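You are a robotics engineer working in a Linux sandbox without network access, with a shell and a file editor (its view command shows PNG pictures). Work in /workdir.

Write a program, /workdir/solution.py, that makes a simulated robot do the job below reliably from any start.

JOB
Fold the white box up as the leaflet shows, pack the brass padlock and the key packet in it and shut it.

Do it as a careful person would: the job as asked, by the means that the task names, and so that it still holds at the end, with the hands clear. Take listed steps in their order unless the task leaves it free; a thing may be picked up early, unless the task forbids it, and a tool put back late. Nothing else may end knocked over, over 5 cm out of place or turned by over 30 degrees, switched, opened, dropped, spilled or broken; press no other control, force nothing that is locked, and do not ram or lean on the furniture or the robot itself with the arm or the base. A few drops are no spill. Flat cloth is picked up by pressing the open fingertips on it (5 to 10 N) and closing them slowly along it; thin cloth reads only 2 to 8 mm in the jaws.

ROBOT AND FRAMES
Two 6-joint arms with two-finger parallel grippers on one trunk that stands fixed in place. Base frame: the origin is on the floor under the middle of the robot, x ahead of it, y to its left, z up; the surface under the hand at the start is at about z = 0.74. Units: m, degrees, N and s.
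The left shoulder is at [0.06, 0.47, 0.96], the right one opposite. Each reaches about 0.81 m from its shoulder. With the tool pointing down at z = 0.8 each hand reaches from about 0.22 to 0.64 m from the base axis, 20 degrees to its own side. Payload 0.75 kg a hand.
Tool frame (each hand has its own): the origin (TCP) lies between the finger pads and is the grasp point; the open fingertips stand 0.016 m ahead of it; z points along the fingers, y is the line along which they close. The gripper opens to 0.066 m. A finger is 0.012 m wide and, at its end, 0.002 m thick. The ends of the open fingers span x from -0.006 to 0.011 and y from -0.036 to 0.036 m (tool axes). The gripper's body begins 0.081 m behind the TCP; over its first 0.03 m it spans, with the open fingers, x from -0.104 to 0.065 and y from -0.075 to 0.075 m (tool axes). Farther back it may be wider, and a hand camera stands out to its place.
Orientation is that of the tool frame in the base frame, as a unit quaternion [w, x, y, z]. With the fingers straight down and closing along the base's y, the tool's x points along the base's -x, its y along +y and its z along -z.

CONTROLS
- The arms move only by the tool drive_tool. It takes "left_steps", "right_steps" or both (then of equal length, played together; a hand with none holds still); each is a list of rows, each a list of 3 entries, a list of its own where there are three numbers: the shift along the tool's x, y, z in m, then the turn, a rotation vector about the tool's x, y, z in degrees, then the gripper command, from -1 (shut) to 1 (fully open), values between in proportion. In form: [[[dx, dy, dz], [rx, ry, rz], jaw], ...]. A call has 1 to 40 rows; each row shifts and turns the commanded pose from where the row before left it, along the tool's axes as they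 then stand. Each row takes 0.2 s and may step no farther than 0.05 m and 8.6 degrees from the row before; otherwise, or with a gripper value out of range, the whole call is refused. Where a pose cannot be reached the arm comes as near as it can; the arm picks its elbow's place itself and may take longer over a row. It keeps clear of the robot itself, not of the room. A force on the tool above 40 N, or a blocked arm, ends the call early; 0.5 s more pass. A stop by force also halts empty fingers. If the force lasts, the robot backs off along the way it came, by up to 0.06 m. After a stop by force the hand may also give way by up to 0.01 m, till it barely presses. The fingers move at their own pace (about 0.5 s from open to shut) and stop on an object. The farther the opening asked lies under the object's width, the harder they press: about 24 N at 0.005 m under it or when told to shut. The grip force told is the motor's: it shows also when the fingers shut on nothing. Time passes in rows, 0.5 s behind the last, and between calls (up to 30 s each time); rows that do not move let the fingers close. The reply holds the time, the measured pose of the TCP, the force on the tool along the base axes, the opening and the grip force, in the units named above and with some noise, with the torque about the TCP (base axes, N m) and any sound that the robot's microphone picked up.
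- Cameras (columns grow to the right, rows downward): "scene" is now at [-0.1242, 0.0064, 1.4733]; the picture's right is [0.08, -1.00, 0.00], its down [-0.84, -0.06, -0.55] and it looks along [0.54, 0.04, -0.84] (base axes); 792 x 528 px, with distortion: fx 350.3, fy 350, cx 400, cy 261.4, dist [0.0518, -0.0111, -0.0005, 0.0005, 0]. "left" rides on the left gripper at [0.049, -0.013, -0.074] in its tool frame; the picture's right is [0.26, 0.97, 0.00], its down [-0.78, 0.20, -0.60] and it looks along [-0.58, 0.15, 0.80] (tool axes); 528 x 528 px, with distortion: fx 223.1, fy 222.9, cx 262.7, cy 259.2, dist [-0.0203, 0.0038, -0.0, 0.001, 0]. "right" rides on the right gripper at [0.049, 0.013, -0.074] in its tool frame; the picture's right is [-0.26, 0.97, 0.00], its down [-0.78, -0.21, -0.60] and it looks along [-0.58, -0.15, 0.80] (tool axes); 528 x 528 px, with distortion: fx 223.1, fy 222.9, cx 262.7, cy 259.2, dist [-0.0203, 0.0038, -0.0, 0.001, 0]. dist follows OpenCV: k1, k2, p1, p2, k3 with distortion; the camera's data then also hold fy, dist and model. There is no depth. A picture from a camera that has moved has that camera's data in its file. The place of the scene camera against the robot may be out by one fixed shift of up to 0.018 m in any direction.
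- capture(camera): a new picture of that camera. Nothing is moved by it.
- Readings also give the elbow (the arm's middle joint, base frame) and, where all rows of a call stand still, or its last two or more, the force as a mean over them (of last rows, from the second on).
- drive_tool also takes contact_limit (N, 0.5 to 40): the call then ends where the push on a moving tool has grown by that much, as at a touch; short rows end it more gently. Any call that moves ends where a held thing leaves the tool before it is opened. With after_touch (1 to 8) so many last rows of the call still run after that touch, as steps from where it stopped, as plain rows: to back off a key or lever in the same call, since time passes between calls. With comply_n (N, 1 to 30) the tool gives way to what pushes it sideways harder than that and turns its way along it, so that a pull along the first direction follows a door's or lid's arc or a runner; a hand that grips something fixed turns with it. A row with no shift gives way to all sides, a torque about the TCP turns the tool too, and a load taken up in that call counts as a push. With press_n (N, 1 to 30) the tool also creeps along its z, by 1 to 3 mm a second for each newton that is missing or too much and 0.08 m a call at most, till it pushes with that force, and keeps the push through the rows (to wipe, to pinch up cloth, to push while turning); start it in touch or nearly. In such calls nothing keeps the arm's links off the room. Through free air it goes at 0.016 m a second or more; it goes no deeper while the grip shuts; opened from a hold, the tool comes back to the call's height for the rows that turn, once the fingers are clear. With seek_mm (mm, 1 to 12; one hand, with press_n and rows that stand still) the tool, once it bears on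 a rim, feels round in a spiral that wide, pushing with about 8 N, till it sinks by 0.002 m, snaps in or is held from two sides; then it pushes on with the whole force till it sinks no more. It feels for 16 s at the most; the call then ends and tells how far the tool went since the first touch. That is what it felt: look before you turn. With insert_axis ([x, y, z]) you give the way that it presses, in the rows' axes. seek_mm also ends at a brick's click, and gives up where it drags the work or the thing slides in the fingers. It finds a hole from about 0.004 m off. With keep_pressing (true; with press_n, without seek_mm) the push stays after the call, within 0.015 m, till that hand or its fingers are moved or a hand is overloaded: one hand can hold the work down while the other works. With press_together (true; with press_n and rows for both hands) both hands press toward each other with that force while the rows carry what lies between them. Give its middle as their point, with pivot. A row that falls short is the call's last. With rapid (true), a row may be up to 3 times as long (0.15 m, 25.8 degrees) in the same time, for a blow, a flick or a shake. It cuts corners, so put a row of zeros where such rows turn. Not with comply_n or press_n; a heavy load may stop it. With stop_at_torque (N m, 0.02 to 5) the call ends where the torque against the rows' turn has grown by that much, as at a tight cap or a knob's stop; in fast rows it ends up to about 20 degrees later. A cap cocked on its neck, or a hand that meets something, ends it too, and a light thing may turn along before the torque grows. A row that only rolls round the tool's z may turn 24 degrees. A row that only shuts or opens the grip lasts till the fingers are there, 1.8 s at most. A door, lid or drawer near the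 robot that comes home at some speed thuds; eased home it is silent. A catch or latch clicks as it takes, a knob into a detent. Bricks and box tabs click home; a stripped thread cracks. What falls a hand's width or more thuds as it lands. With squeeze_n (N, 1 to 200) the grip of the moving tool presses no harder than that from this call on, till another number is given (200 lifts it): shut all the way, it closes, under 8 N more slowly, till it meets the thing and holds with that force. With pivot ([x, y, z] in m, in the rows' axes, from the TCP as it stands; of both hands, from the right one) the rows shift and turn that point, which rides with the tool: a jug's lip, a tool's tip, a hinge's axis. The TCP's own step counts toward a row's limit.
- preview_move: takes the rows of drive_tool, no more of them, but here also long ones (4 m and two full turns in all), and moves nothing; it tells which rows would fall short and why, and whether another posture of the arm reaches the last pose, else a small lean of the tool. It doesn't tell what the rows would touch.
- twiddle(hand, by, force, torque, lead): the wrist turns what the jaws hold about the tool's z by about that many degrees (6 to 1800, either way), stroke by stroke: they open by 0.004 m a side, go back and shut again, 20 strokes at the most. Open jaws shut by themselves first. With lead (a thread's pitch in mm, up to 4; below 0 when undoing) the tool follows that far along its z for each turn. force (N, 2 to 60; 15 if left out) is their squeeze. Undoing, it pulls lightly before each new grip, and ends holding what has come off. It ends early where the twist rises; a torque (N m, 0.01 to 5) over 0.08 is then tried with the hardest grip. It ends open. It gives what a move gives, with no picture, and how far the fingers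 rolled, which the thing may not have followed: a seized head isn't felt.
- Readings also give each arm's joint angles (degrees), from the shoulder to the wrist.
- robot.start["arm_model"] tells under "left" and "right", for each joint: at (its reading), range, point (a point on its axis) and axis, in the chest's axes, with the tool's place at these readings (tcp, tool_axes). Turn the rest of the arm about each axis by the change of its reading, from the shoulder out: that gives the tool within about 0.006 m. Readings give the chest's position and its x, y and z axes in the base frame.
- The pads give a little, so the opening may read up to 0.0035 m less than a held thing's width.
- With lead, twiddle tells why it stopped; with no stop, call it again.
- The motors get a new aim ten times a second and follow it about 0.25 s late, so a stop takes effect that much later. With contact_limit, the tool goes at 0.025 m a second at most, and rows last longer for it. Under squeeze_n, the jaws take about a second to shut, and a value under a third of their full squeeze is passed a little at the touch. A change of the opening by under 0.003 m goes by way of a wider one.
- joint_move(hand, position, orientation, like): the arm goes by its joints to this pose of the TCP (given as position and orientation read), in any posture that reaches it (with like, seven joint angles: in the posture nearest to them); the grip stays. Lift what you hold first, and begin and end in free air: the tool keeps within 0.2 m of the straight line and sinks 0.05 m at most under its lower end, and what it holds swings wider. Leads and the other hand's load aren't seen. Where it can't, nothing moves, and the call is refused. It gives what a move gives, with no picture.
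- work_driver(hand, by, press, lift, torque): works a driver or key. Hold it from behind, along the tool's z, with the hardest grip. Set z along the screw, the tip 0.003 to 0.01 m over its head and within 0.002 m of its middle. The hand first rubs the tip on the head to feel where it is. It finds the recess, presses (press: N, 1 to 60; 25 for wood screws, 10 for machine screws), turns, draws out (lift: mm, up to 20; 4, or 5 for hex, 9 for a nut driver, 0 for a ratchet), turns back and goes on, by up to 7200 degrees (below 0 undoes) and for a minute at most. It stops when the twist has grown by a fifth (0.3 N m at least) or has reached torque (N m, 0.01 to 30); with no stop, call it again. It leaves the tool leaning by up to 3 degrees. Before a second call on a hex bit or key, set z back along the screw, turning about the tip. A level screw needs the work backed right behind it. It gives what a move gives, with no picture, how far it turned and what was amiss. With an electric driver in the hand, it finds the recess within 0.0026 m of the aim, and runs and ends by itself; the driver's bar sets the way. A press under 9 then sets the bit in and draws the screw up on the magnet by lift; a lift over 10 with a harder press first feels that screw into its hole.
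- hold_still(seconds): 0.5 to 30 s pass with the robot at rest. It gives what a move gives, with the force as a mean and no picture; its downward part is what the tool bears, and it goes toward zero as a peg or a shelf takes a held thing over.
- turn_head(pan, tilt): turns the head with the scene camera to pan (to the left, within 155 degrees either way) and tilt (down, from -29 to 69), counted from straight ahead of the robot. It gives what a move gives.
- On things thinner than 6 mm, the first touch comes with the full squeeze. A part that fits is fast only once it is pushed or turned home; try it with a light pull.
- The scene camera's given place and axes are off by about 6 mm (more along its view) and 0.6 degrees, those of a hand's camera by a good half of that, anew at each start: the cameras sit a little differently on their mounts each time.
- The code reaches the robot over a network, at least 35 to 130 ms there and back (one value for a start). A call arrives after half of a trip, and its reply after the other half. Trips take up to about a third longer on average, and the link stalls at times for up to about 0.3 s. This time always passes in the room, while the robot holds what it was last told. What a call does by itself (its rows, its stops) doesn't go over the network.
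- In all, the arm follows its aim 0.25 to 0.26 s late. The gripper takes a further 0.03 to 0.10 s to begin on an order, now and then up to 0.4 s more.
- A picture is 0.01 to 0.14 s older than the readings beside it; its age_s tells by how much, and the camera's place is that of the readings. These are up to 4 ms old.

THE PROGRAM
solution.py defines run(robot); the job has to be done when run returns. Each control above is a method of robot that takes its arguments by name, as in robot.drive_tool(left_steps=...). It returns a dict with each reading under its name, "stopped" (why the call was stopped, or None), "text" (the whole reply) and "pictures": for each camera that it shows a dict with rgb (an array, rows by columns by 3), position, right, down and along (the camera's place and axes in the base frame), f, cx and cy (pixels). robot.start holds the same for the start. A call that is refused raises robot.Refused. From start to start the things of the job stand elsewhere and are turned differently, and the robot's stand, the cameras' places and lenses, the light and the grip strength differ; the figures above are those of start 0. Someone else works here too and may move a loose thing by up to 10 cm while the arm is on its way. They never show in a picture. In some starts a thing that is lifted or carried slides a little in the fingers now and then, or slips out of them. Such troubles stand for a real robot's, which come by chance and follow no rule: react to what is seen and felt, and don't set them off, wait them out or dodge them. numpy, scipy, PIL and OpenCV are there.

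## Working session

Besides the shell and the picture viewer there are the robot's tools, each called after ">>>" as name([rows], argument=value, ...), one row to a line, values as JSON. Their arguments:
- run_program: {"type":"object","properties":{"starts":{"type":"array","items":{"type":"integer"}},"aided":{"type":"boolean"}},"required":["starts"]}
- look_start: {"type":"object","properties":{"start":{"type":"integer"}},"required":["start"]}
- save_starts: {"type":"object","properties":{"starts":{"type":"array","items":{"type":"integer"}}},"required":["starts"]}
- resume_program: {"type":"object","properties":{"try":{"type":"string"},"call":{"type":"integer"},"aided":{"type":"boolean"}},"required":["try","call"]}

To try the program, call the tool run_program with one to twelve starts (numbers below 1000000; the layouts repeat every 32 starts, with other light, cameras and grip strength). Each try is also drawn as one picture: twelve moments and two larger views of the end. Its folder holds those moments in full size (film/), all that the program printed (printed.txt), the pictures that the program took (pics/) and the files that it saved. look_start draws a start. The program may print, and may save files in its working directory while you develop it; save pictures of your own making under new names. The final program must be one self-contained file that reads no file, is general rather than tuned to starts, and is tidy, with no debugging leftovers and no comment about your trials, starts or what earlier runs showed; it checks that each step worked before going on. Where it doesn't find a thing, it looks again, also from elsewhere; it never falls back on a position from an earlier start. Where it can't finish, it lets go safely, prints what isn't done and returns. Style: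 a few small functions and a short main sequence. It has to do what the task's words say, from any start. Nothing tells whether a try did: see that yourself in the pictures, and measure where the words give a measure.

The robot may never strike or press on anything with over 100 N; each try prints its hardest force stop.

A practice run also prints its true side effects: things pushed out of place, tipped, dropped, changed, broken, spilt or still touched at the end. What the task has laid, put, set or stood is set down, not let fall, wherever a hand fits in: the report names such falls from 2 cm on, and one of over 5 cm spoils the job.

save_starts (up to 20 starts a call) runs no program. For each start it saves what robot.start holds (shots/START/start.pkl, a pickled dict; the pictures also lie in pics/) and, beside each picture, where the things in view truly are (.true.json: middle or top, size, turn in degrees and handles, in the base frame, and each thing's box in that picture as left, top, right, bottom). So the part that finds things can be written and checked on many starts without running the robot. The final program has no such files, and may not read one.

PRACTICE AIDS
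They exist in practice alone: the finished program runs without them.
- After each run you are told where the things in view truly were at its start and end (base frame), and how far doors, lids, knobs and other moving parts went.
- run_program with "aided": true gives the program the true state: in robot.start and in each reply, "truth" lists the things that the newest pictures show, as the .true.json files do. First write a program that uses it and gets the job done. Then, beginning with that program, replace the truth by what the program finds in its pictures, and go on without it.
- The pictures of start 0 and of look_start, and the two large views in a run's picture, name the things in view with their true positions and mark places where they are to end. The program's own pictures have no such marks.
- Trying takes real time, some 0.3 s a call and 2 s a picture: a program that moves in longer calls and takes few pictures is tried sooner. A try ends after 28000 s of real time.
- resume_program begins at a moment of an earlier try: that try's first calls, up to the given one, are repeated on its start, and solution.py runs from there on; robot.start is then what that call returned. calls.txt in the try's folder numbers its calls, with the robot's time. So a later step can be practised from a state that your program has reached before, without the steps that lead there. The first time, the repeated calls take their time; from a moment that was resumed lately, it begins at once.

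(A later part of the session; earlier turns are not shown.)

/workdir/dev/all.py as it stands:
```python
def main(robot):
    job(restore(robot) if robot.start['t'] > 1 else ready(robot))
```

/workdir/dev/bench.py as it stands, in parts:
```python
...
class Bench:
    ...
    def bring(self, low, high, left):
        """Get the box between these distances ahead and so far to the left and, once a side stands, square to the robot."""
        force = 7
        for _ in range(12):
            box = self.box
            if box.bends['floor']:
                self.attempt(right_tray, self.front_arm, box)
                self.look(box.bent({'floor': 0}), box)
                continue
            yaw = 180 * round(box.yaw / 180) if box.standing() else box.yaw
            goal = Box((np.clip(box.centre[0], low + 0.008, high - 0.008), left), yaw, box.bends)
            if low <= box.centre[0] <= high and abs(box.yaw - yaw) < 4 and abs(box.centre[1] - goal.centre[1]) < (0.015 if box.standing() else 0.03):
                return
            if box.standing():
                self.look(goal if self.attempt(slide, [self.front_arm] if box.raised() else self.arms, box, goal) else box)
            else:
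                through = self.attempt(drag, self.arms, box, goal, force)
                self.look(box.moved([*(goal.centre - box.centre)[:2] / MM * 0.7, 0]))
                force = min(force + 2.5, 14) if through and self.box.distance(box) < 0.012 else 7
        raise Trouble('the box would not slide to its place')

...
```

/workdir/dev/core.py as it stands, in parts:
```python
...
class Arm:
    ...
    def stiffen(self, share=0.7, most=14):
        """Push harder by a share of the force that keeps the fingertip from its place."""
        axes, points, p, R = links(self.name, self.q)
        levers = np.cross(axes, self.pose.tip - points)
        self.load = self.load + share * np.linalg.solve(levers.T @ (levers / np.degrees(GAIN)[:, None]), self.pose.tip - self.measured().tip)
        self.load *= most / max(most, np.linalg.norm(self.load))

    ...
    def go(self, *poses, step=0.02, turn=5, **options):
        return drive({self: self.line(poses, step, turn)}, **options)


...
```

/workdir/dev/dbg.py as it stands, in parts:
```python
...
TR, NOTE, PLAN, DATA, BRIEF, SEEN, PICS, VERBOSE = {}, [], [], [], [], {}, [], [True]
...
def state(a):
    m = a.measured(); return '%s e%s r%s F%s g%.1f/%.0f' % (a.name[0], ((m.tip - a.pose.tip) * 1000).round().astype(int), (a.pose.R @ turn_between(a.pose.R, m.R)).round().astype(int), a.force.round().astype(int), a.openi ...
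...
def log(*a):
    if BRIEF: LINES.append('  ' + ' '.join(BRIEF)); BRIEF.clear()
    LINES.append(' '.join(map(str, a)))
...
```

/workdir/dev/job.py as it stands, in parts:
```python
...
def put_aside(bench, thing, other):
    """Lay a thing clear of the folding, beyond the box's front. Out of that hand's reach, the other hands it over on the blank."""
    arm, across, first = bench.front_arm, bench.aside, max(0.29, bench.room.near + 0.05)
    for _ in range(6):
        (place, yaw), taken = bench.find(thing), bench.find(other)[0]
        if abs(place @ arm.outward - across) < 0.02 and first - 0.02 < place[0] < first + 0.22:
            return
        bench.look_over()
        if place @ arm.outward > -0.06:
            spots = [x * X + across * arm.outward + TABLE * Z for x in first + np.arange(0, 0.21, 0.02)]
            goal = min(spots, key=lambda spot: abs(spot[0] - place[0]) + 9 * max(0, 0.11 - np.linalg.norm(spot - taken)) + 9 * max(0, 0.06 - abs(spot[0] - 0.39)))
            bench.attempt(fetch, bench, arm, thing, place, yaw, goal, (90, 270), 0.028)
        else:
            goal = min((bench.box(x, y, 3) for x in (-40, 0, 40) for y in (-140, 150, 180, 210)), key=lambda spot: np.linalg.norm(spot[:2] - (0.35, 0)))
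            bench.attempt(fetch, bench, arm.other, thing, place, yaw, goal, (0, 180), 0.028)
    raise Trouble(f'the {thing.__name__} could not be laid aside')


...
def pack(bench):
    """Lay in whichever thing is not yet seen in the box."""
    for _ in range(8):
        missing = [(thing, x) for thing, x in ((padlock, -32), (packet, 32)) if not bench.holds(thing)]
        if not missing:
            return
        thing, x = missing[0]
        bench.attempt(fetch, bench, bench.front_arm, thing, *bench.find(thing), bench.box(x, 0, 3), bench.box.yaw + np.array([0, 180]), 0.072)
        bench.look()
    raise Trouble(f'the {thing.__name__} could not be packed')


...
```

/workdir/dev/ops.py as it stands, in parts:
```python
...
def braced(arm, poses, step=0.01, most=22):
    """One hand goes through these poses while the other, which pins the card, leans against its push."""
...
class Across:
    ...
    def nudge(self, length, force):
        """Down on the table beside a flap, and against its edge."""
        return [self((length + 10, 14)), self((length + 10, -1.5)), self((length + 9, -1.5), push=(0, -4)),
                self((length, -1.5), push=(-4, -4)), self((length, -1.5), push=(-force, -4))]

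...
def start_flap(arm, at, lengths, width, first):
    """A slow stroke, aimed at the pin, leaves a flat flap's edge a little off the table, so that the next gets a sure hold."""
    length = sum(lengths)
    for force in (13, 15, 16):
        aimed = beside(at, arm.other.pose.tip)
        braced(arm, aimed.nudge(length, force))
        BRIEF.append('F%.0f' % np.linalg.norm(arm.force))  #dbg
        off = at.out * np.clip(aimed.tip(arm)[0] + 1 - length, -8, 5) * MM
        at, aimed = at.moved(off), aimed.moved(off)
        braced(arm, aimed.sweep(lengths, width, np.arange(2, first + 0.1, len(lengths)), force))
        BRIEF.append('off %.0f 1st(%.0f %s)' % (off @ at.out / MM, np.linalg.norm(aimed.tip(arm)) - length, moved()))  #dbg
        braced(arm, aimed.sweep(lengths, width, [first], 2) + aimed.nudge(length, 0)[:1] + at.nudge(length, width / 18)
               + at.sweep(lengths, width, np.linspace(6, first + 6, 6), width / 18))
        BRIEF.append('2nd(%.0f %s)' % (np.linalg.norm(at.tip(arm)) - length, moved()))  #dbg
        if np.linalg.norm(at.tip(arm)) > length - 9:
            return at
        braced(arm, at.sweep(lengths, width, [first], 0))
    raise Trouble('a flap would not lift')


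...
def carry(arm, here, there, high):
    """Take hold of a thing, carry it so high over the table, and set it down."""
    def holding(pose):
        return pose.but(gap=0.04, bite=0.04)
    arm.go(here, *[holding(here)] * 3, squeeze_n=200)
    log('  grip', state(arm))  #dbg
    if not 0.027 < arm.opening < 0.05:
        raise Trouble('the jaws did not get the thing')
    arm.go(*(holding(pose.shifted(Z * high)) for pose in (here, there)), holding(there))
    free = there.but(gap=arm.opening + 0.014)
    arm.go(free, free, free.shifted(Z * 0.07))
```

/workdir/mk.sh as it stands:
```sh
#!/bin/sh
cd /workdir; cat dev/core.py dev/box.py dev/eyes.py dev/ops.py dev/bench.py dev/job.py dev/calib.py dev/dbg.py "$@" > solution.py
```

```bash
cd /workdir && cat dev/sum.sh; grep -n "TROUBLE" runs/099_start102/log.txt | cut -c1-330; grep -n -i "stop\|force" runs/099_start102/calls.txt | cut -c1-260 | grep -i "stop" | head; cat dev/final.py dev/build.py dev/head.py
```

```text
#!/bin/sh
# sum.sh RUN: troubles and repeats of each start
for d in /workdir/runs/$1_start*; do [ -f $d/log.txt ] || continue; echo "== $(basename $d) $(grep -c '^raise_side' $d/log.txt)s $(grep -c '^fold_ear' $d/log.txt)e $(grep -c '^front' $d/log.txt)f $(grep -c '  tight' $d/log.txt)t $(grep -c '^crease_wing' $d/log.txt)w $(grep -c '^[a-z]*_flap' $d/log.txt)fl $(grep -c '^raise_lid' $d/log.txt)l $(grep -c '^shut' $d/log.txt)sh $(grep -c rehome $d/log.txt)rh"; grep -E "TROUBLE|CRASH|FAILED|^END|  ! " $d/log.txt | grep -v "heard: click" | cut -c1-175; done
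66:  TROUBLE crease_wing the arms were stopped: stopped in row 7 (right hand): the force on the tool passed its lim t583 box 507 110 178 tilt28 -
75:  TROUBLE crease_wing the arms were stopped: stopped in row 7 (right hand): the force on the tool passed its lim t615 box 508 112 178 tilt28 -


def run(robot):
    bench = Bench(robot)
    steps = [('find the blank', Bench.get_ready), ('lay the padlock and the packet aside', make_room), ('fold the tray', fold_tray),
             ('fold the lid', fold_lid), ('pack the padlock and the packet', pack), ('shut the lid', shut)]
    try:
        while steps:
            steps[0][1](bench)
            steps.pop(0)
    except (Trouble, robot.Refused) as why:
        regain(bench.arms)
        print(f'Stopped because {why}. Not done: {", ".join(name for name, _ in steps)}.')
    bench.park()
import re,sys
src=''.join(open(f'/workdir/dev/{n}.py').read() for n in 'head core box eyes ops bench job final'.split())
src=re.sub(r'\n\ndef job\(bench\):.*?(?=\n\ndef run)','',src,flags=re.S)
out,depth=[],None
for l in src.split('\n'):
    ind=len(l)-len(l.lstrip())
    if depth is not None and (not l.strip() or ind<=depth): depth=None
    if l.endswith('#dbg'): continue
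    if l.endswith('#dbgif'): depth=ind; continue
    out.append(l[4:] if depth is not None else l)
open(sys.argv[1] if len(sys.argv)>1 else '/workdir/solution.py','w').write('\n'.join(out))
"""Fold the white box, pack the padlock and the key packet in it, and shut it.

The flat blank serves to find out how far the arms' readings and the cameras are out. A model of its panels is then fitted
to the pictures after every fold, and a fold that has sprung back is made again.
"""
```

```bash
cd /workdir && cat dev/dbg.py | cut -c1-220; cat tmp/p1.py
```

```text
import pickle, time
np.set_printoptions(suppress=True, linewidth=200, precision=1)
SHORT = {'white box ' + k: v for k, v in {'right side': 'R', 'left side': 'L', 'right front ear': 'rf', 'left front ear': 'lf', 'right back ear': 'rb', 'left back ear': 'lb', 'front wall': 'F', 'wall top': 'T', 'inner wa
KEYS = dict(R=('side', 1), L=('side', -1), rf=('ear', 1, -1), lf=('ear', -1, -1), rb=('ear', 1, 1), lb=('ear', -1, 1), F='front', T='top', I='inner', B='back', lid='lid', flap='flap', rw=('wing', 1), lw=('wing', -1))
TR, NOTE, PLAN, DATA, BRIEF, SEEN, PICS, VERBOSE = {}, [], [], [], [], {}, [], [True]
class Spy:
    def __init__(s, robot): s.robot = robot; s.start = robot.start; s.Refused = robot.Refused; s.note(robot.start); s.n = 0
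    def note(s, r):
        for t in r.get('truth', []): TR[SHORT.get(t['name'], t['name'])] = t
        TR['t'] = r.get('t', TR.get('t'))
    def __getattr__(s, k):
        def call(**kw):
            r = getattr(s.robot, k)(**kw); s.note(r); s.last = r; s.n += 1; TR['n'] = s.n
            ex = [l for l in r['text'].split('\n') if l and not l.startswith(('t:', 'left_', 'right_', 'chest', 'head pan', 'left joints', 'right joints', 'stops so far'))]
            if ex and k not in ('capture', 'turn_head'): log('  !', r['t'], ' | '.join(ex)[:110])
            return r
        return call
def angles(keys=None): return ' '.join(('%s=%.1f' if keys == ['F', 'T', 'I'] else '%s=%.0f') % (k, TR[k]['now']) for k in (keys or SHORT.values()) if k in TR and (keys or abs(TR[k]['now']) > 1))
def where():
    if 'white box' not in TR: return 't%.0f' % TR['t']
    b = TR['white box']; return 't%.0f box %.0f %.0f %.0f %s' % (TR['t'], b['centre'][0] * 1000, b['centre'][1] * 1000, b['yaw'] % 360, 'tilt%s' % b['tilt'] if b['tilt'] else '')
def state(a):
    m = a.measured(); return '%s e%s r%s F%s g%.1f/%.0f' % (a.name[0], ((m.tip - a.pose.tip) * 1000).round().astype(int), (a.pose.R @ turn_between(a.pose.R, m.R)).round().astype(int), a.force.round().astype(int), a.openi
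def show(t, arm, key=None):
    if not VERBOSE[0]: return
    w = where(); log(' ', t, w if w.split()[2:] != SEEN.get('w') else '', angles(key) if key else moved(), state(arm)); SEEN['w'] = w.split()[2:]
def true_box():
    return Box(TR['white box']['centre'], TR['white box']['yaw'], {v: TR[k]['now'] for k, v in KEYS.items() if k in TR})
def moved():
    key = [k for k in SHORT.values() if k in TR and abs(TR[k]['now'] - SEEN.get(k, 0)) > 1.5]; SEEN.update({k: TR[k]['now'] for k in key})
    return angles(key) if key else '-'
def keep(bench, tag, pics=()):
    st = dict(arms=[(a.errors, a.mount) for a in bench.arms], room=vars(bench.room), box=(bench.box.centre, bench.box.yaw, bench.box.bends), rest={k: v for k, v in vars(bench).items() if k in ('head', 'aside')}, off=SEEN
    DATA.append(dict(tag=tag, n=TR['n'], state=pickle.loads(pickle.dumps(st)), truth=dict(TR), q=[a.read_q for a in bench.arms]))
def restore(robot):
    import base64, zlib
    S = pickle.loads(zlib.decompress(base64.b64decode(STATES)))
    pic = robot.capture(camera='scene')['pictures']['scene']
    st = S[min(S, key=lambda k: abs(k[0] - robot.start['t']) + 1e4 * abs(k[1] - pic['f'] - 7 * pic['cx']))]
    robot.start.setdefault('pictures', {})
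    for n in ('left', 'right'): robot.start['pictures'].setdefault(n, pic)
    bench = Bench(robot); vars(bench).update(st['rest']); bench.box = Box(*st['box']); bench.room = Room.__new__(Room); vars(bench.room).update(st['room']); bench.front_arm, bench.lid_arm = bench.arms if bench.box.y[1] <
    for a, (e, m) in zip(bench.arms, st['arms']):
        a.errors, a.mount, a.leaflet = e, m, bench.room.leaflet; a.take_measured(); a.home(a.pose.shifted(Z * 0.005))
    bench.look()
    return bench
def ready(robot):
    bench = Bench(robot); bench.get_ready()
    if 'white box' in TR: tb = true_box(); SEEN['off'] = bench.box.centre - tb.centre
    log('ready', [(n, r.max()) for n, r in NOTE], where(), SEEN.get('off', Z * 0)[:2] * 1000, 'room %.0f %.0f %.0f' % (bench.room.near * 1000, bench.room.far * 1000, bench.room.left * 1000)); keep(bench, 'ready')
    return bench
LINES = []
def log(*a):
    if BRIEF: LINES.append('  ' + ' '.join(BRIEF)); BRIEF.clear()
    LINES.append(' '.join(map(str, a)))
def looked(bench, support, box):
    o = 'look#%d %.2f %s' % (TR['n'], support, where())
    if 'white box' in TR:
        tb = true_box(); d = (box.centre - tb.centre - SEEN['off'])[:2] * 1000
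        o += ' d%s %.1f ' % (d.round().astype(int), (box.yaw - tb.yaw + 180) % 360 - 180)
        o += ' '.join('%s=%.0f(%+.0f)' % (k, tb.bends[v], box.bends[v] - tb.bends[v]) for k, v in KEYS.items() if k in TR and (abs(box.bends[v] - tb.bends[v]) > 5 or abs(tb.bends[v] - SEEN.get('L' + k, 0)) > 2))
        SEEN.update({'L' + k: tb.bends[v] for k, v in KEYS.items()}); moved()
    else:
        o += ' %s %.0f ' % ((box.centre[:2] * 1000).round(), box.yaw % 360) + ' '.join('%s=%.0f' % (k, box.bends[v]) for k, v in KEYS.items() if abs(box.bends[v] - bench.box.bends[v]) > 3)
    if box.bends['floor']: o += ' TIPPED %.0f' % box.bends['floor']
    log(o, ' '.join(p for p in PLAN if float(p[1:5]) > 0.85)); PLAN.clear()
    old, bench.box = bench.box, box; keep(bench, 'look'); bench.box = old
def found(thing, score, place, yaw):
    n, off, dy = {'padlock': ('brass padlock', 0, -16), 'packet': ('key packet', 90, 0)}[thing.__name__]; o = '  found %s %.2f %s %.0f' % (thing.__name__, score, (place[:2] * 1000).round().astype(int), yaw % 360)
    if n in TR: t = TR[n]; c = t['centre'] + rot(Z, t['yaw']) @ Y * dy * MM + SEEN['off']; o += ' d%s %.0f' % (((place - c)[:2] * 1000).round().astype(int), (yaw - t['yaw'] - off + 90) % 180 - 90)
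    log(o)
def run(robot):
    import traceback
    try: main(Spy(robot)); log('END', where(), angles())
    except Trouble as e: log('FAILED', e, where(), angles(), ' '.join(PLAN))
    except Exception: log(traceback.format_exc()); log('CRASH', where())
    finally:
        pickle.dump(DATA, open('data.pkl', 'wb')); open('log.txt', 'w').write('\n'.join(LINES) + '\n'); print(LINES[-1][:200])
import sys; sys.path.insert(0,'/workdir/dev')
from offline import *
def setup(run,n):
    d=[d for d in pickle.load(open(f'/workdir/runs/{run}/data.pkl','rb')) if d['n']==n][-1]; st=d['state']; arms=[]
    for name,(e,m),q in zip(('left','right'),st['arms'],d['q']):
        a=Arm.__new__(Arm); a.name,a.errors,a.mount,a.outward=name,e,m,Y*np.sign(SHOULDER[name][1]); a.leaflet=st['room']['leaflet']; a.unreached=[]
        a.read_q=q; a.opening=0.066; a.pose=Pose(Z,np.eye(3),0.066); a.read_pose=fk(name,q); a.take_measured(); arms.append(a)
    arms[0].other,arms[1].other=arms[::-1]
    return arms,Box(*st['box']),st
if __name__=='__main__':
  for run,n,side in (('099_start102',305,1),('099_start102',324,1),('096_start54',300,1),('098_start59',285,1)):
    arms,box,st=setup(run,n); arm=arms[1]
    places,out,lengths,width,top,pins=[box(82*side,224,1.5)],box.x*side,[44.6],119,160,[box(-25*side,y,3) for y in (178,184)]
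    def way(at):
        down = at.nudge(sum(lengths), 0)[:2]
        return beside(at, pins[0]).nudge(sum(lengths), 0)[:2] + down + at.sweep(lengths, width, np.linspace(20, top, 5))
    rims=box.tipped().rims()
    at = easiest(arm, acrosses(places, out), way, rims, [Pose(pins[0], leaning(40, 90 * arm.other.outward[1], 0))])
    pin = pinning(arm.other, pins, rims, way(at) + [way(at)[-1].shifted(-out * 0.03)])
    print(run,n,PLAN[-2:],'flip',at.flip,'z',at.R[:,2].round(2),'pin z',pin.R[:,2].round(2),'pin x',pin.R[:,0].round(2))
    P=balls(pin)
    for p in beside(at,pin.tip).nudge(44.6,13)[::2]+at.sweep(lengths,width,[30,90,160]):
        B=balls(p); D=cdist(B[:,:3],P[:,:3])-B[:,3:]-P[:,3]; i,j=np.unravel_index(D.argmin(),D.shape)
        q=arm.joints(p); axes,points,_,_=links(arm.name,q); L=np.cross(axes,p.tip-points); K=np.linalg.inv(L.T@(L/np.degrees(GAIN)[:,None]))/1000
        print('   gap %.0f'%(D.min()*1000),i,j,q.round(),'K out %.1f z %.1f'%(out@K@out,K[2,2]), 'rims %.0f'%(1000*(cdist(B[:-1,:3],rims)-B[:-1,3:]).min()))
```

```bash
cd /workdir && mkdir -p keep/dev099 && cp dev/{core,box,eyes,ops,bench,job,final,head,dbg}.py keep/dev099/ && python3 - <<'E'
import sys; sys.path.insert(0,'/workdir/dev'); from sub import sub
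sub('ops.py','''        braced(arm, aimed.nudge(length, force))
        BRIEF.append('F%.0f' % np.linalg.norm(arm.force))  #dbg
''','''        braced(arm, aimed.nudge(length, 7))
        BRIEF.append('F%.0f' % np.linalg.norm(arm.force))  #dbg
        force = min(force, 7 + 0.7 * max(0, 35 - np.linalg.norm(arm.force)))
        braced(arm, aimed.nudge(length, force)[-1:])
        BRIEF.append('>%.0f@%.0f' % (np.linalg.norm(arm.force), force))  #dbg
''')
sub('ops.py','''    arm.go(here, *[holding(here)] * 3, squeeze_n=200)
    log('  grip', state(arm))  #dbg
''','''    arm.go(here)
    log('  here', state(arm))  #dbg
    arm.stiffen(most=8)
    arm.go(here, *[holding(here)] * 3, squeeze_n=200)
    arm.load = np.zeros(3)
    log('  grip', state(arm))  #dbg
''')
sub('job.py','''    for _ in range(6):
        (place, yaw), taken''','''    for _ in range(12):
        (place, yaw), taken''')
sub('job.py','''    for _ in range(8):
        missing''','''    for _ in range(12):
        missing''')
E
grep -h "grip" runs/09[89]_start*/log.txt | cut -c1-80 | awk '{print $3,$4,$5,$6}' | head -70 | column -c 200; ./mk.sh dev/all.py && (time OMP_NUM_THREADS=1 python3 dev/mock.py 0 3 5 2>&1 | tail -8)
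```

```text
 0 ok t674  
 3 ok t716  
 5 ok t687  bash: column: command not found

real	0m7.818s
user	0m11.741s
sys	0m0.064s
```

```bash
cd /workdir && grep -h "  grip" runs/09[89]_start*/log.txt | sed 's/ \+/ /g' | cut -c7-62 | paste - - - | head -30
```

```text
l e[1 0 0] r[0 0 0] F[-3 1 4] g39.2/33	l e[0 1 0] r[0 0 0] F[0 0 4] g42.4/33	l e[ 0 1 -1] r[0 0 0] F[ 2 -2 8] g39.6/33
l e[ 0 1 -1] r[0 0 0] F[-3 2 5] g42.2/33	l e[-1 -1 1] r[0 0 0] F[-3 4 4] g39.6/27	l e[-1 0 2] r[0 0 1] F[-2 2 7] g42.4/27
l e[ 0 -1 1] r[0 0 0] F[ 4 -2 7] g39.4/27	l e[ 1 0 -1] r[ 0 0 -1] F[-1 1 5] g39.6/26	l e[ 1 -1 0] r[0 0 0] F[ 1 -1 4] g42.7/27
l e[-1 0 -1] r[0 0 0] F[ 0 -1 7] g39.6/28	l e[-1 0 1] r[0 0 0] F[ 2 -1 6] g42.2/28	l e[ 0 0 -1] r[ 0 0 -1] F[2 0 6] g39.6/28
l e[-1 1 1] r[0 0 0] F[ 2 -1 6] g42.2/28	l e[ 2 0 -1] r[0 0 0] F[-9 7 5] g39.6/29	r e[0 1 1] r[0 0 0] F[-5 -6 3] g39.5/29
l e[ 4 -4 9] r[ 0 -1 -1] F[-12 10 9] g41.9/29	r e[3 2 6] r[0 0 0] F[-10 -9 8] g42.3/29	l e[ 1 -1 2] r[0 0 0] F[-11 7 5] g39.3/33
l e[-1 1 -1] r[0 0 0] F[-7 8 4] g42.2/33	l e[ 0 -1 1] r[0 0 0] F[-5 3 5] g39.6/21	r e[-1 2 2] r[0 0 0] F[-1 -1 4] g39.8/21
l e[1 0 0] r[0 0 0] F[ 2 -2 3] g0.0/17	l e[ 1 -1 1] r[0 0 0] F[ 5 -1 6] g42.6/21	r e[-2 0 1] r[0 0 0] F[-5 -6 6] g42.5/21
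r e[-1 1 1] r[0 0 0] F[2 0 5] g39.6/22	r e[-2 1 1] r[0 0 0] F[1 0 5] g42.8/21	l e[2 0 1] r[0 0 0] F[ 1 -3 6] g8.4/33
l e[ 0 1 -1] r[0 0 0] F[0 0 7] g39.6/33	l e[ 0 -1 0] r[0 0 0] F[0 0 6] g42.5/33	l e[ 1 -1 0] r[0 0 0] F[-3 2 6] g39.6/33
l e[0 1 1] r[0 0 0] F[ 0 -1 5] g42.2/32	l e[1 3 1] r[0 0 0] F[ 1 -1 6] g39.5/33	l e[ 0 -2 5] r[0 0 0] F[-2 1 5] g42.0/33
l e[-2 -1 -1] r[0 0 0] F[-4 2 5] g39.5/33	l e[-1 3 0] r[0 0 0] F[-1 2 2] g0.1/26	l e[ 0 0 -1] r[0 0 0] F[ 3 -3 7] g42.5/33
l e[-1 -1 1] r[0 0 0] F[-2 5 4] g39.3/33	l e[0 1 1] r[0 0 1] F[-1 1 5] g41.8/33	l e[ 0 1 -1] r[0 0 0] F[-1 2 4] g39.4/34
l e[-1 0 0] r[0 0 0] F[ 2 -2 5] g42.6/34	l e[-2 -1 0] r[0 0 0] F[-2 1 5] g39.6/24	l e[ 2 -4 6] r[ 0 -1 0] F[-11 9 8] g42.8/24
l e[ 0 -2 -2] r[-1 0 0] F[-2 1 6] g39.5/24	l e[1 0 2] r[0 0 0] F[ 7 -3 8] g42.9/24	l e[ 0 -1 1] r[0 0 0] F[-4 2 4] g39.7/23
l e[1 1 0] r[0 0 0] F[-3 3 5] g42.7/23	l e[ 0 -1 1] r[0 0 0] F[ 4 -3 6] g40.0/23	l e[1 0 0] r[0 0 0] F[-5 3 5] g42.2/23
l e[-1 0 0] r[ 0 0 -1] F[ 4 -4 6] g39.4/28	l e[-1 -1 0] r[0 0 0] F[1 0 6] g42.3/28	l e[-1 -2 1] r[0 0 0] F[ 5 -2 5] g39.3/28
l e[ 0 -1 1] r[0 0 0] F[ 3 -1 7] g42.1/28	l e[ 0 0 -1] r[0 0 0] F[-1 1 4] g39.4/33	l e[3 0 2] r[0 0 0] F[0 2 5] g39.4/32
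l e[1 2 1] r[0 0 0] F[-7 4 5] g42.0/32	l e[-2 0 -2] r[0 0 0] F[-1 1 4] g39.7/30	l e[1 1 2] r[0 0 0] F[-2 1 4] g42.3/30
l e[ 0 -2 1] r[0 0 0] F[-4 1 6] g39.5/30	l e[-1 0 0] r[0 0 0] F[-4 4 5] g42.3/30	l e[0 0 0] r[0 0 0] F[-5 4 4] g39.6/33
l e[-3 -1 0] r[0 0 0] F[-2 1 6] g42.4/33	l e[ 0 -1 0] r[0 0 0] F[1 1 6] g39.5/33	l e[-1 0 -1] r[0 0 0] F[ 4 -3 6] g42.1/33
l e[ 1 -1 7] r[0 0 0] F[-13 11 13] g39.6/20	r e[1 2 1] r[ 0 -1 0] F[1 0 3] g39.8/20	l e[ 1 -3 4] r[ 0 -1 0] F[ 0 -2 2] g0.0/15
l e[ 3 -5 5] r[-1 -1 0] F[ 4 -3 3] g0.0/16	l e[ 2 -3 1] r[-1 0 0] F[-11 8 6] g0.0/16	l e[-1 0 0] r[0 0 0] F[-9 5 4] g42.5/20
r e[3 2 5] r[0 0 0] F[-10 -8 7] g42.6/20		
```

>>> run_program(starts=[99,70,105,107,108,109,110,111], aided=true)

```text
start 99: the program ran to its end; ended at 818 s after 451 calls; force stops 0; side effects: none; picture: runs/100_start99/film.png
truly, at the start (base frame, m): white box middle [0.465, -0.177, 0.741], turned -12.0 degrees; brass padlock middle [0.383, 0.188, 0.748], turned -121.0 degrees; white box inside top [0.465, -0.176, 0.743], turned -12.0 degrees; key packet middle [0.607, 0.177, 0.748], turned -143.0 degrees; white box left lid wing middle [0.405, 0.034, 0.741], turned to 0.0 degrees (shut 90.0, open 0.0); white box lid flap middle [0.523, 0.096, 0.741], turned to 0.0 degrees (shut 90.0, open 0.0); white box left side middle [0.354, -0.154, 0.741], turned to -0.0 degrees (shut 90.0, open 0.0); white box lid middle [0.505, 0.01, 0.741], turned to 0.0 degrees (shut 90.0, open 0.0); white box left back ear middle [0.375, -0.058, 0.741], turned to 0.0 degrees (shut 90.0, open 0.0); white box left front ear middle [0.334, -0.249, 0.741], turned to -0.0 degrees (shut 90.0, open 0.0); white box back wall middle [0.485, -0.081, 0.741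], turned to -0.0 degrees (shut 90.0, open 0.0); white box front wall middle [0.445, -0.273, 0.741], turned to -0.0 degrees (shut 90.0, open 0.0); white box wall top middle [0.439, -0.303, 0.741], turned to -0.0 degrees (shut 90.0, open 0.0); white box right lid wing middle [0.605, -0.008, 0.741], turned to 0.0 degrees (shut 90.0, open 0.0); white box inner wall middle [0.432, -0.331, 0.741], turned to -0.0 degrees (shut 90.0, open 0.0); white box right side middle [0.576, -0.201, 0.741], turned to -0.0 degrees (shut 90.0, open 0.0)
truly, at the end (base frame, m): white box middle [0.401, -0.039, 0.741], turned 0.0 degrees; lever key middle [0.416, 0.527, 0.781], turned -90.0 degrees; deadbolt middle [0.414, 0.693, 0.749], turned -86.0 degrees; lock cover middle [0.513, 0.663, 0.747], turned -93.0 degrees; keyhole curtain middle [0.476, 0.772, 0.749], turned -65.0 degrees; white box wall top middle [0.401, -0.107, 0.794], turned to 92.9 degrees (shut 90.0, open 0.0); white box front wall middle [0.401, -0.11, 0.768], turned to 89.5 degrees (shut 90.0, open 0.0); white box inner wall middle [0.401, -0.103, 0.768], turned to 86.3 degrees (shut 90.0, open 0.0)
truly, parts that move: white box left lid wing turns from 90 (shut) to 0 (open) degrees: 0 at the start, 0 to 159.8 on the way, 92.9 at the end; white box lid flap turns from 90 (shut) to 0 (open) degrees: 0 at the start, 0 to 114.1 on the way, 86.3 at the end; white box left side turns from 90 (shut) to 0 (open) degrees: -0 at the start, -0 to 156.1 on the way, 90 at the end; white box lid turns from 90 (shut) to 0 (open) degrees: 0 at the start, -0.5 to 93.4 on the way, 93.4 at the end; white box left back ear turns from 90 (shut) to 0 (open) degrees: 0 at the start, -62.3 to 159.9 on the way, 89.5 at the end; white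 box left front ear turns from 90 (shut) to 0 (open) degrees: -0 at the start, -61.9 to 160 on the way, 89.6 at the end; white box back wall turns from 90 (shut) to 0 (open) degrees: -0 at the start, -0.1 to 90.5 on the way, 87.7 at the end; white box front wall turns from 90 (shut) to 0 (open) degrees: -0 at the start, -0.1 to 90.5 on the way, 89.5 at the end
END t818 box 401 -39 0  R=90 L=90 rf=90 lf=90 rb=90 lb=90 F=90 T=93 I=86 B=88 lid=93 rw=93 lw=93 flap=86

start 70: the program ran to its end; ended at 996 s after 542 calls; force stops 2, the hardest at 40 N; side effects: none; picture: runs/100_start70/film.png
truly, at the start (base frame, m): white box middle [0.529, -0.231, 0.741], turned 167.0 degrees; brass padlock middle [0.58, 0.158, 0.748], turned 39.0 degrees; white box inside top [0.529, -0.233, 0.743], turned 167.0 degrees; key packet middle [0.455, 0.067, 0.748], turned 135.0 degrees; cover screw middle [0.463, 0.583, 0.765], turned 90.0 degrees; lever key middle [0.465, 0.527, 0.781], turned -90.0 degrees; cover screw middle [0.463, 0.557, 0.765], turned 90.0 degrees; deadbolt middle [0.464, 0.693, 0.749], turned -86.0 degrees; keyhole curtain middle [0.526, 0.772, 0.749], turned -65.0 degrees; lock cover middle [0.563, 0.663, 0.747], turned -93.0 degrees; white box right back ear middle [0.398, -0.301, 0.741], turned to 0.0 degrees (shut 90.0, open 0.0); white box right side middle [0.419, -0.206, 0.741], turned to -0.0 degrees (shut 90.0, open 0.0); white box right lid wing middle [0.388, -0.398, 0.741], turned to 0.0 degrees (shut 90.0, open 0.0); lock case middle [0.503, 0.898, 0.76], turned -90.0 degrees; white box right front ear middle [0.44, -0.111, 0.741], turned to -0.0 degrees (shut 90.0, open 0.0); white box back wall middle [0.508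, -0.327, 0.741], turned to -0.0 degrees (shut 90.0, open 0.0)
truly, at the end (base frame, m): lever key middle [0.465, 0.527, 0.781], turned -90.0 degrees; deadbolt middle [0.464, 0.693, 0.749], turned -86.0 degrees; lock cover middle [0.563, 0.663, 0.747], turned -93.0 degrees; keyhole curtain middle [0.526, 0.772, 0.749], turned -65.0 degrees
truly, parts that move: white box right back ear turns from 90 (shut) to 0 (open) degrees: 0 at the start, -33.9 to 159.2 on the way, 89.5 at the end; white box right side turns from 90 (shut) to 0 (open) degrees: -0 at the start, -0 to 148.3 on the way, 89.6 at the end; white box right lid wing turns from 90 (shut) to 0 (open) degrees: 0 at the start, 0 to 162.3 on the way, 94 at the end; white box right front ear turns from 90 (shut) to 0 (open) degrees: -0 at the start, -49.8 to 159.4 on the way, 89.6 at the end; white box back wall turns from 90 (shut) to 0 (open) degrees: -0 at the start, -0.9 to 90.5 on the way, 87.7 at the end; white box lid turns from 90 (shut) to 0 (open) degrees: 0 at the start, -0.7 to 93.8 on the way, 93.8 at the end; white box front wall turns from 90 (shut) to 0 (open) degrees: -0 at the start, -0.1 to 90.5 on the way, 89.5 at the end; white box lid flap turns from 90 (shut) to 0 (open) degrees: 0 at the start, 0 to 114.8 on the way, 86 at the end
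END t996 box 442 38 178  R=90 L=90 rf=90 lf=90 rb=90 lb=90 F=90 T=93 I=86 B=88 lid=94 rw=94 lw=94 flap=86

start 105: the program ran to its end; ended at 785 s after 438 calls; force stops 2, the hardest at 40 N; side effects: none; picture: runs/100_start105/film.png
truly, at the start (base frame, m): white box middle [0.353, -0.215, 0.741], turned 170.0 degrees; brass padlock middle [0.381, 0.167, 0.748], turned -126.0 degrees; white box inside top [0.353, -0.216, 0.743], turned 170.0 degrees; key packet middle [0.548, 0.09, 0.748], turned 110.0 degrees; white box left back ear middle [0.448, -0.33, 0.741], turned to 0.0 degrees (shut 90.0, open 0.0); white box left side middle [0.465, -0.234, 0.741], turned to -0.0 degrees (shut 90.0, open 0.0); leaflet middle [0.662, -0.216, 0.873], turned -89.0 degrees; white box back wall middle [0.337, -0.312, 0.741], turned to -0.0 degrees (shut 90.0, open 0.0); white box left lid wing middle [0.42, -0.424, 0.741], turned to 0.0 degrees (shut 90.0, open 0.0); white box left front ear middle [0.482, -0.138, 0.741], turned to -0.0 degrees (shut 90.0, open 0.0); white box lid middle [0.32, -0.403, 0.741], turned to -0.0 degrees (shut 90.0, open 0.0); white box front wall middle [0.37, -0.118, 0.741], turned to -0.0 degrees (shut 90.0, open 0.0); white box wall top middle [0.376, -0.089, 0.741], turned to -0.0 degrees (shut 90.0, open 0.0); white box right back ear middle [0.225, -0.291, 0.741], turned to 0.0 degrees (shut 90.0, open 0.0); white box inner wall middle [0.381, -0.06, 0.741], turned to -0.0 degrees (shut 90.0, open 0.0); white box right side middle [0.242, -0.195, 0.741], turned to -0.0 degrees (shut 90.0, open 0.0)
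truly, at the end (base frame, m): lever key middle [0.316, 0.477, 0.781], turned -90.0 degrees; lock cover middle [0.413, 0.613, 0.747], turned -93.0 degrees; deadbolt middle [0.314, 0.643, 0.749], turned -86.0 degrees; keyhole curtain middle [0.376, 0.722, 0.749], turned -65.0 degrees; yellow screwdriver middle [0.513, 0.648, 0.755], turned -88.0 degrees; white box wall top middle [0.385, 0.103, 0.794], turned to 93.7 degrees (shut 90.0, open 0.0); lock case middle [0.353, 0.848, 0.76], turned -90.0 degrees; white box front wall middle [0.385, 0.107, 0.768], turned to 89.5 degrees (shut 90.0, open 0.0)
truly, parts that move: white box left back ear turns from 90 (shut) to 0 (open) degrees: 0 at the start, -37.4 to 161 on the way, 89.5 at the end; white box left side turns from 90 (shut) to 0 (open) degrees: -0 at the start, -0 to 149.9 on the way, 89.9 at the end; white box back wall turns from 90 (shut) to 0 (open) degrees: -0 at the start, -0.8 to 90.5 on the way, 87.7 at the end; white box left lid wing turns from 90 (shut) to 0 (open) degrees: 0 at the start, 0 to 166 on the way, 96.6 at the end; white box left front ear turns from 90 (shut) to 0 (open) degrees: -0 at the start, -41.2 to 159.8 on the way, 89.6 at the end; white box lid turns from 90 (shut) to 0 (open) degrees: -0 at the start, -0.3 to 93.3 on the way, 93.3 at the end; white box front wall turns from 90 (shut) to 0 (open) degrees: -0 at the start, -0.1 to 90.5 on the way, 89.5 at the end; white box wall top turns from 90 (shut) to 0 (open) degrees: -0 at the start, -0.1 to 94.2 on the way, 93.7 at the end
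END t785 box 384 35 179  R=90 L=90 rf=90 lf=90 rb=90 lb=90 F=90 T=94 I=86 B=88 lid=93 rw=94 lw=97 flap=86

start 107: the program ran to its end; ended at 762 s after 399 calls; force stops 0; side effects: none; picture: runs/100_start107/film.png
truly, at the start (base frame, m): white box middle [0.397, -0.213, 0.741], turned 168.0 degrees; brass padlock middle [0.373, 0.113, 0.748], turned 64.0 degrees; white box inside top [0.396, -0.214, 0.743], turned 168.0 degrees; key packet middle [0.581, 0.035, 0.748], turned 41.0 degrees; white box inner wall middle [0.429, -0.058, 0.741], turned to -0.0 degrees (shut 90.0, open 0.0); white box wall top middle [0.423, -0.087, 0.741], turned to -0.0 degrees (shut 90.0, open 0.0); white box back wall middle [0.377, -0.309, 0.741], turned to -0.0 degrees (shut 90.0, open 0.0); white box right side middle [0.286, -0.189, 0.741], turned to -0.0 degrees (shut 90.0, open 0.0); white box right back ear middle [0.266, -0.285, 0.741], turned to 0.0 degrees (shut 90.0, open 0.0); white box front wall middle [0.417, -0.116, 0.741], turned to -0.0 degrees (shut 90.0, open 0.0); white box right front ear middle [0.306, -0.094, 0.741], turned to -0.0 degrees (shut 90.0, open 0.0); white box left side middle [0.508, -0.236, 0.741], turned to -0.0 degrees (shut 90.0, open 0.0); white box left back ear middle [0.487, -0.331, 0.741], turned to 0.0 degrees (shut 90.0, open 0.0); white box lid middle [0.357, -0.4, 0.741], turned to -0.0 degrees (shut 90.0, open 0.0); white box right lid wing middle [0.257, -0.382, 0.741], turned to 0.0 degrees (shut 90.0, open 0.0); white box left lid wing middle [0.456, -0.424, 0.741], turned to 0.0 degrees (shut 90.0, open 0.0)
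truly, at the end (base frame, m): lever key middle [0.366, 0.477, 0.781], turned -90.0 degrees; deadbolt middle [0.364, 0.643, 0.749], turned -86.0 degrees; lock cover middle [0.463, 0.613, 0.747], turned -93.0 degrees; keyhole curtain middle [0.426, 0.722, 0.749], turned -65.0 degrees; yellow screwdriver middle [0.563, 0.648, 0.755], turned -88.0 degrees; white box wall top middle [0.39, 0.101, 0.794], turned to 93.9 degrees (shut 90.0, open 0.0); white box front wall middle [0.39, 0.104, 0.768], turned to 89.5 degrees (shut 90.0, open 0.0)
truly, parts that move: white box inner wall turns from 90 (shut) to 0 (open) degrees: -0 at the start, -0.1 to 109.5 on the way, 85.3 at the end; white box wall top turns from 90 (shut) to 0 (open) degrees: -0 at the start, -0 to 94.2 on the way, 93.9 at the end; white box back wall turns from 90 (shut) to 0 (open) degrees: -0 at the start, -0.6 to 90.5 on the way, 87.7 at the end; white box right side turns from 90 (shut) to 0 (open) degrees: -0 at the start, -0 to 156.9 on the way, 90.9 at the end; white box right back ear turns from 90 (shut) to 0 (open) degrees: 0 at the start, -61.3 to 168.8 on the way, 90 at the end; white box front wall turns from 90 (shut) to 0 (open) degrees: -0 at the start, -0.1 to 90.3 on the way, 89.5 at the end; white box right front ear turns from 90 (shut) to 0 (open) degrees: -0 at the start, -65.6 to 162.7 on the way, 89.6 at the end; white box left side turns from 90 (shut) to 0 (open) degrees: -0 at the start, -0 to 151.7 on the way, 91.1 at the end
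END t762 box 390 32 180  R=91 L=91 rf=90 lf=90 rb=90 lb=90 F=90 T=94 I=85 B=88 lid=93 rw=93 lw=96 flap=87

start 108: the program ran to its end; ended at 743 s after 387 calls; force stops 0; side effects: none; picture: runs/100_start108/film.png
truly, at the start (base frame, m): white box middle [0.375, -0.117, 0.741], turned -167.0 degrees; brass padlock middle [0.319, 0.121, 0.748], turned 57.0 degrees; white box inside top [0.376, -0.118, 0.743], turned -167.0 degrees; key packet middle [0.486, 0.171, 0.748], turned 111.0 degrees; white box back wall middle [0.397, -0.213, 0.741], turned to -0.0 degrees (shut 90.0, open 0.0); white box right back ear middle [0.286, -0.237, 0.741], turned to 0.0 degrees (shut 90.0, open 0.0); white box right side middle [0.265, -0.141, 0.741], turned to -0.0 degrees (shut 90.0, open 0.0); white box lid middle [0.417, -0.304, 0.741], turned to -0.0 degrees (shut 90.0, open 0.0); white box left back ear middle [0.507, -0.187, 0.741], turned to 0.0 degrees (shut 90.0, open 0.0); white box left side middle [0.486, -0.092, 0.741], turned to -0.0 degrees (shut 90.0, open 0.0); white box right lid wing middle [0.318, -0.329, 0.741], turned to 0.0 degrees (shut 90.0, open 0.0); white box front wall middle [0.354, -0.021, 0.741], turned to -0.0 degrees (shut 90.0, open 0.0); white box left lid wing middle [0.517, -0.284, 0.741], turned to 0.0 degrees (shut 90.0, open 0.0); white box right front ear middle [0.244, -0.046, 0.741], turned to -0.0 degrees (shut 90.0, open 0.0); white box wall top middle [0.347, 0.008, 0.741], turned to -0.0 degrees (shut 90.0, open 0.0); white box inner wall middle [0.341, 0.037, 0.741], turned to -0.0 degrees (shut 90.0, open 0.0)
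truly, at the end (base frame, m): lever key middle [0.316, 0.527, 0.781], turned -90.0 degrees; lock cover middle [0.413, 0.663, 0.747], turned -93.0 degrees; deadbolt middle [0.314, 0.693, 0.749], turned -86.0 degrees; keyhole curtain middle [0.376, 0.772, 0.749], turned -65.0 degrees; yellow screwdriver middle [0.513, 0.698, 0.755], turned -88.0 degrees; white box wall top middle [0.387, 0.106, 0.794], turned to 93.2 degrees (shut 90.0, open 0.0); white box front wall middle [0.387, 0.11, 0.768], turned to 89.5 degrees (shut 90.0, open 0.0); white box inner wall middle [0.387, 0.102, 0.768], turned to 86.0 degrees (shut 90.0, open 0.0); stock carton middle [0.7, 0.46, 0.785], turned -95.0 degrees
truly, parts that move: white box back wall turns from 90 (shut) to 0 (open) degrees: -0 at the start, -0.8 to 90.5 on the way, 87.8 at the end; white box right back ear turns from 90 (shut) to 0 (open) degrees: 0 at the start, -63.2 to 161.2 on the way, 89.5 at the end; white box right side turns from 90 (shut) to 0 (open) degrees: -0 at the start, -0 to 157.3 on the way, 90.2 at the end; white box lid turns from 90 (shut) to 0 (open) degrees: -0 at the start, -0.5 to 94.3 on the way, 94.3 at the end; white box left back ear turns from 90 (shut) to 0 (open) degrees: 0 at the start, -57.7 to 162.2 on the way, 89.5 at the end; white box left side turns from 90 (shut) to 0 (open) degrees: -0 at the start, -0 to 156.4 on the way, 90.1 at the end; white box right lid wing turns from 90 (shut) to 0 (open) degrees: 0 at the start, 0 to 159.5 on the way, 92.9 at the end; white box front wall turns from 90 (shut) to 0 (open) degrees: -0 at the start, -0.1 to 90.5 on the way, 89.5 at the end
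END t743 box 386 38 179  R=90 L=90 rf=90 lf=90 rb=90 lb=90 F=90 T=93 I=86 B=88 lid=94 rw=93 lw=97 flap=85

start 109: the program ran to its end; ended at 728 s after 392 calls; force stops 0; side effects: none; picture: runs/100_start109/film.png
truly, at the start (base frame, m): white box middle [0.446, -0.094, 0.741], turned -162.0 degrees; brass padlock middle [0.49, 0.254, 0.748], turned 92.0 degrees; white box inside top [0.447, -0.095, 0.743], turned -162.0 degrees; key packet middle [0.52, 0.178, 0.748], turned -105.0 degrees; white box right front ear middle [0.309, -0.036, 0.741], turned to -0.0 degrees (shut 90.0, open 0.0); white box right side middle [0.338, -0.128, 0.741], turned to 0.0 degrees (shut 90.0, open 0.0); white box front wall middle [0.416, 0.0, 0.741], turned to -0.0 degrees (shut 90.0, open 0.0); white box inner wall middle [0.398, 0.056, 0.741], turned to -0.0 degrees (shut 90.0, open 0.0); white box wall top middle [0.407, 0.028, 0.741], turned to -0.0 degrees (shut 90.0, open 0.0); white box right back ear middle [0.369, -0.221, 0.741], turned to 0.0 degrees (shut 90.0, open 0.0); white box back wall middle [0.476, -0.187, 0.741], turned to -0.0 degrees (shut 90.0, open 0.0); white box left front ear middle [0.524, 0.034, 0.741], turned to -0.0 degrees (shut 90.0, open 0.0); white box right lid wing middle [0.409, -0.31, 0.741], turned to 0.0 degrees (shut 90.0, open 0.0); white box left side middle [0.554, -0.059, 0.741], turned to -0.0 degrees (shut 90.0, open 0.0); white box lid middle [0.505, -0.276, 0.741], turned to 0.0 degrees (shut 90.0, open 0.0); white box left back ear middle [0.584, -0.152, 0.741], turned to 0.0 degrees (shut 90.0, open 0.0)
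truly, at the end (base frame, m): lever key middle [0.416, 0.577, 0.781], turned -90.0 degrees; deadbolt middle [0.414, 0.743, 0.749], turned -86.0 degrees; lock cover middle [0.513, 0.713, 0.747], turned -93.0 degrees; white box wall top middle [0.407, 0.106, 0.794], turned to 93.9 degrees (shut 90.0, open 0.0); white box front wall middle [0.407, 0.109, 0.768], turned to 89.5 degrees (shut 90.0, open 0.0)
truly, parts that move: white box right front ear turns from 90 (shut) to 0 (open) degrees: -0 at the start, -56.6 to 158.4 on the way, 89.6 at the end; white box right side turns from 90 (shut) to 0 (open) degrees: 0 at the start, 0 to 154.1 on the way, 90 at the end; white box front wall turns from 90 (shut) to 0 (open) degrees: -0 at the start, -0.1 to 90.5 on the way, 89.5 at the end; white box inner wall turns from 90 (shut) to 0 (open) degrees: -0 at the start, -0 to 108.6 on the way, 85.3 at the end; white box wall top turns from 90 (shut) to 0 (open) degrees: -0 at the start, -0 to 97 on the way, 93.9 at the end; white box right back ear turns from 90 (shut) to 0 (open) degrees: 0 at the start, -51.9 to 161.6 on the way, 89.5 at the end; white box back wall turns from 90 (shut) to 0 (open) degrees: -0 at the start, -1.2 to 90.6 on the way, 87.8 at the end; white box left front ear turns from 90 (shut) to 0 (open) degrees: -0 at the start, -42.3 to 160.1 on the way, 89.6 at the end
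END t728 box 406 37 179  R=90 L=90 rf=90 lf=90 rb=90 lb=90 F=90 T=94 I=85 B=88 lid=95 rw=93 lw=95 flap=85

start 110: the program ran to its end; ended at 756 s after 395 calls; force stops 0; side effects: none; picture: runs/100_start110/film.png
truly, at the start (base frame, m): white box middle [0.384, -0.144, 0.741], turned -174.0 degrees; brass padlock middle [0.534, 0.099, 0.748], turned -127.0 degrees; white box inside top [0.384, -0.146, 0.743], turned -174.0 degrees; key packet middle [0.63, 0.191, 0.748], turned 154.0 degrees; white box back wall middle [0.395, -0.242, 0.741], turned to -0.0 degrees (shut 90.0, open 0.0); white box front wall middle [0.373, -0.046, 0.741], turned to -0.0 degrees (shut 90.0, open 0.0); white box left side middle [0.497, -0.131, 0.741], turned to -0.0 degrees (shut 90.0, open 0.0); white box right side middle [0.272, -0.156, 0.741], turned to 0.0 degrees (shut 90.0, open 0.0); white box wall top middle [0.37, -0.017, 0.741], turned to -0.0 degrees (shut 90.0, open 0.0); white box left back ear middle [0.507, -0.228, 0.741], turned to 0.0 degrees (shut 90.0, open 0.0); white box right back ear middle [0.283, -0.253, 0.741], turned to 0.0 degrees (shut 90.0, open 0.0); white box left front ear middle [0.486, -0.034, 0.741], turned to -0.0 degrees (shut 90.0, open 0.0); white box right front ear middle [0.261, -0.059, 0.741], turned to -0.0 degrees (shut 90.0, open 0.0); white box inner wall middle [0.367, 0.013, 0.741], turned to -0.0 degrees (shut 90.0, open 0.0); white box lid middle [0.405, -0.334, 0.741], turned to -0.0 degrees (shut 90.0, open 0.0); deadbolt middle [0.364, 0.693, 0.749], turned -86.0 degrees
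truly, at the end (base frame, m): lever key middle [0.366, 0.527, 0.781], turned -90.0 degrees; lock cover middle [0.463, 0.663, 0.747], turned -93.0 degrees; deadbolt middle [0.364, 0.693, 0.749], turned -86.0 degrees; keyhole curtain middle [0.426, 0.772, 0.749], turned -65.0 degrees; yellow screwdriver middle [0.563, 0.698, 0.755], turned -88.0 degrees; white box wall top middle [0.388, 0.105, 0.794], turned to 93.4 degrees (shut 90.0, open 0.0); white box front wall middle [0.388, 0.108, 0.768], turned to 89.5 degrees (shut 90.0, open 0.0); white box inner wall middle [0.388, 0.101, 0.768], turned to 85.8 degrees (shut 90.0, open 0.0)
truly, parts that move: white box back wall turns from 90 (shut) to 0 (open) degrees: -0 at the start, -0.4 to 90.5 on the way, 87.7 at the end; white box front wall turns from 90 (shut) to 0 (open) degrees: -0 at the start, -0.1 to 90.5 on the way, 89.5 at the end; white box left side turns from 90 (shut) to 0 (open) degrees: -0 at the start, -0 to 152.4 on the way, 90.7 at the end; white box right side turns from 90 (shut) to 0 (open) degrees: 0 at the start, 0 to 157.2 on the way, 90.6 at the end; white box wall top turns from 90 (shut) to 0 (open) degrees: -0 at the start, -0 to 93.9 on the way, 93.4 at the end; white box left back ear turns from 90 (shut) to 0 (open) degrees: 0 at the start, -44 to 162.8 on the way, 89.5 at the end; white box right back ear turns from 90 (shut) to 0 (open) degrees: 0 at the start, -63.6 to 161.6 on the way, 89.5 at the end; white box left front ear turns from 90 (shut) to 0 (open) degrees: -0 at the start, -50.6 to 161.8 on the way, 89.6 at the end
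END t756 box 388 37 180  R=91 L=91 rf=90 lf=90 rb=90 lb=90 F=90 T=93 I=86 B=88 lid=94 rw=94 lw=96 flap=86

start 111: the program ran to its end; ended at 729 s after 390 calls; force stops 0; side effects: none; picture: runs/100_start111/film.png
truly, at the start (base frame, m): white box middle [0.327, -0.049, 0.741], turned -172.0 degrees; brass padlock middle [0.3, 0.333, 0.748], turned 161.0 degrees; white box inside top [0.328, -0.051, 0.743], turned -172.0 degrees; key packet middle [0.367, 0.225, 0.748], turned 26.0 degrees; white box back wall middle [0.342, -0.146, 0.741], turned to -0.0 degrees (shut 90.0, open 0.0); white box left side middle [0.439, -0.033, 0.741], turned to -0.0 degrees (shut 90.0, open 0.0); white box front wall middle [0.313, 0.048, 0.741], turned to -0.0 degrees (shut 90.0, open 0.0); white box left back ear middle [0.453, -0.129, 0.741], turned to 0.0 degrees (shut 90.0, open 0.0); white box right side middle [0.216, -0.065, 0.741], turned to -0.0 degrees (shut 90.0, open 0.0); white box wall top middle [0.309, 0.078, 0.741], turned to -0.0 degrees (shut 90.0, open 0.0); white box right back ear middle [0.23, -0.162, 0.741], turned to 0.0 degrees (shut 90.0, open 0.0); white box left front ear middle [0.425, 0.064, 0.741], turned to -0.0 degrees (shut 90.0, open 0.0); white box lid middle [0.355, -0.238, 0.741], turned to -0.0 degrees (shut 90.0, open 0.0); white box right front ear middle [0.202, 0.031, 0.741], turned to -0.0 degrees (shut 90.0, open 0.0); white box inner wall middle [0.305, 0.107, 0.741], turned to -0.0 degrees (shut 90.0, open 0.0); white box left lid wing middle [0.457, -0.227, 0.741], turned to 0.0 degrees (shut 90.0, open 0.0)
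truly, at the end (base frame, m): lever key middle [0.316, 0.627, 0.781], turned -90.0 degrees; lock cover middle [0.413, 0.763, 0.747], turned -93.0 degrees; deadbolt middle [0.314, 0.793, 0.749], turned -86.0 degrees; white box wall top middle [0.391, 0.106, 0.794], turned to 93.2 degrees (shut 90.0, open 0.0); white box front wall middle [0.391, 0.109, 0.768], turned to 89.5 degrees (shut 90.0, open 0.0); white box inner wall middle [0.391, 0.102, 0.768], turned to 86.0 degrees (shut 90.0, open 0.0)
truly, parts that move: white box back wall turns from 90 (shut) to 0 (open) degrees: -0 at the start, -0.7 to 90.5 on the way, 87.7 at the end; white box left side turns from 90 (shut) to 0 (open) degrees: -0 at the start, -0 to 151.9 on the way, 91.2 at the end; white box front wall turns from 90 (shut) to 0 (open) degrees: -0 at the start, -0.1 to 90.5 on the way, 89.5 at the end; white box left back ear turns from 90 (shut) to 0 (open) degrees: 0 at the start, -42.3 to 160.1 on the way, 89.5 at the end; white box right side turns from 90 (shut) to 0 (open) degrees: -0 at the start, -0 to 157.1 on the way, 90.5 at the end; white box wall top turns from 90 (shut) to 0 (open) degrees: -0 at the start, -0.1 to 93.7 on the way, 93.2 at the end; white box right back ear turns from 90 (shut) to 0 (open) degrees: 0 at the start, -62.8 to 161.5 on the way, 89.5 at the end; white box left front ear turns from 90 (shut) to 0 (open) degrees: -0 at the start, -48.9 to 160.8 on the way, 89.6 at the end
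END t729 box 390 37 180  R=90 L=91 rf=90 lf=90 rb=90 lb=90 F=90 T=93 I=86 B=88 lid=94 rw=93 lw=95 flap=86
```

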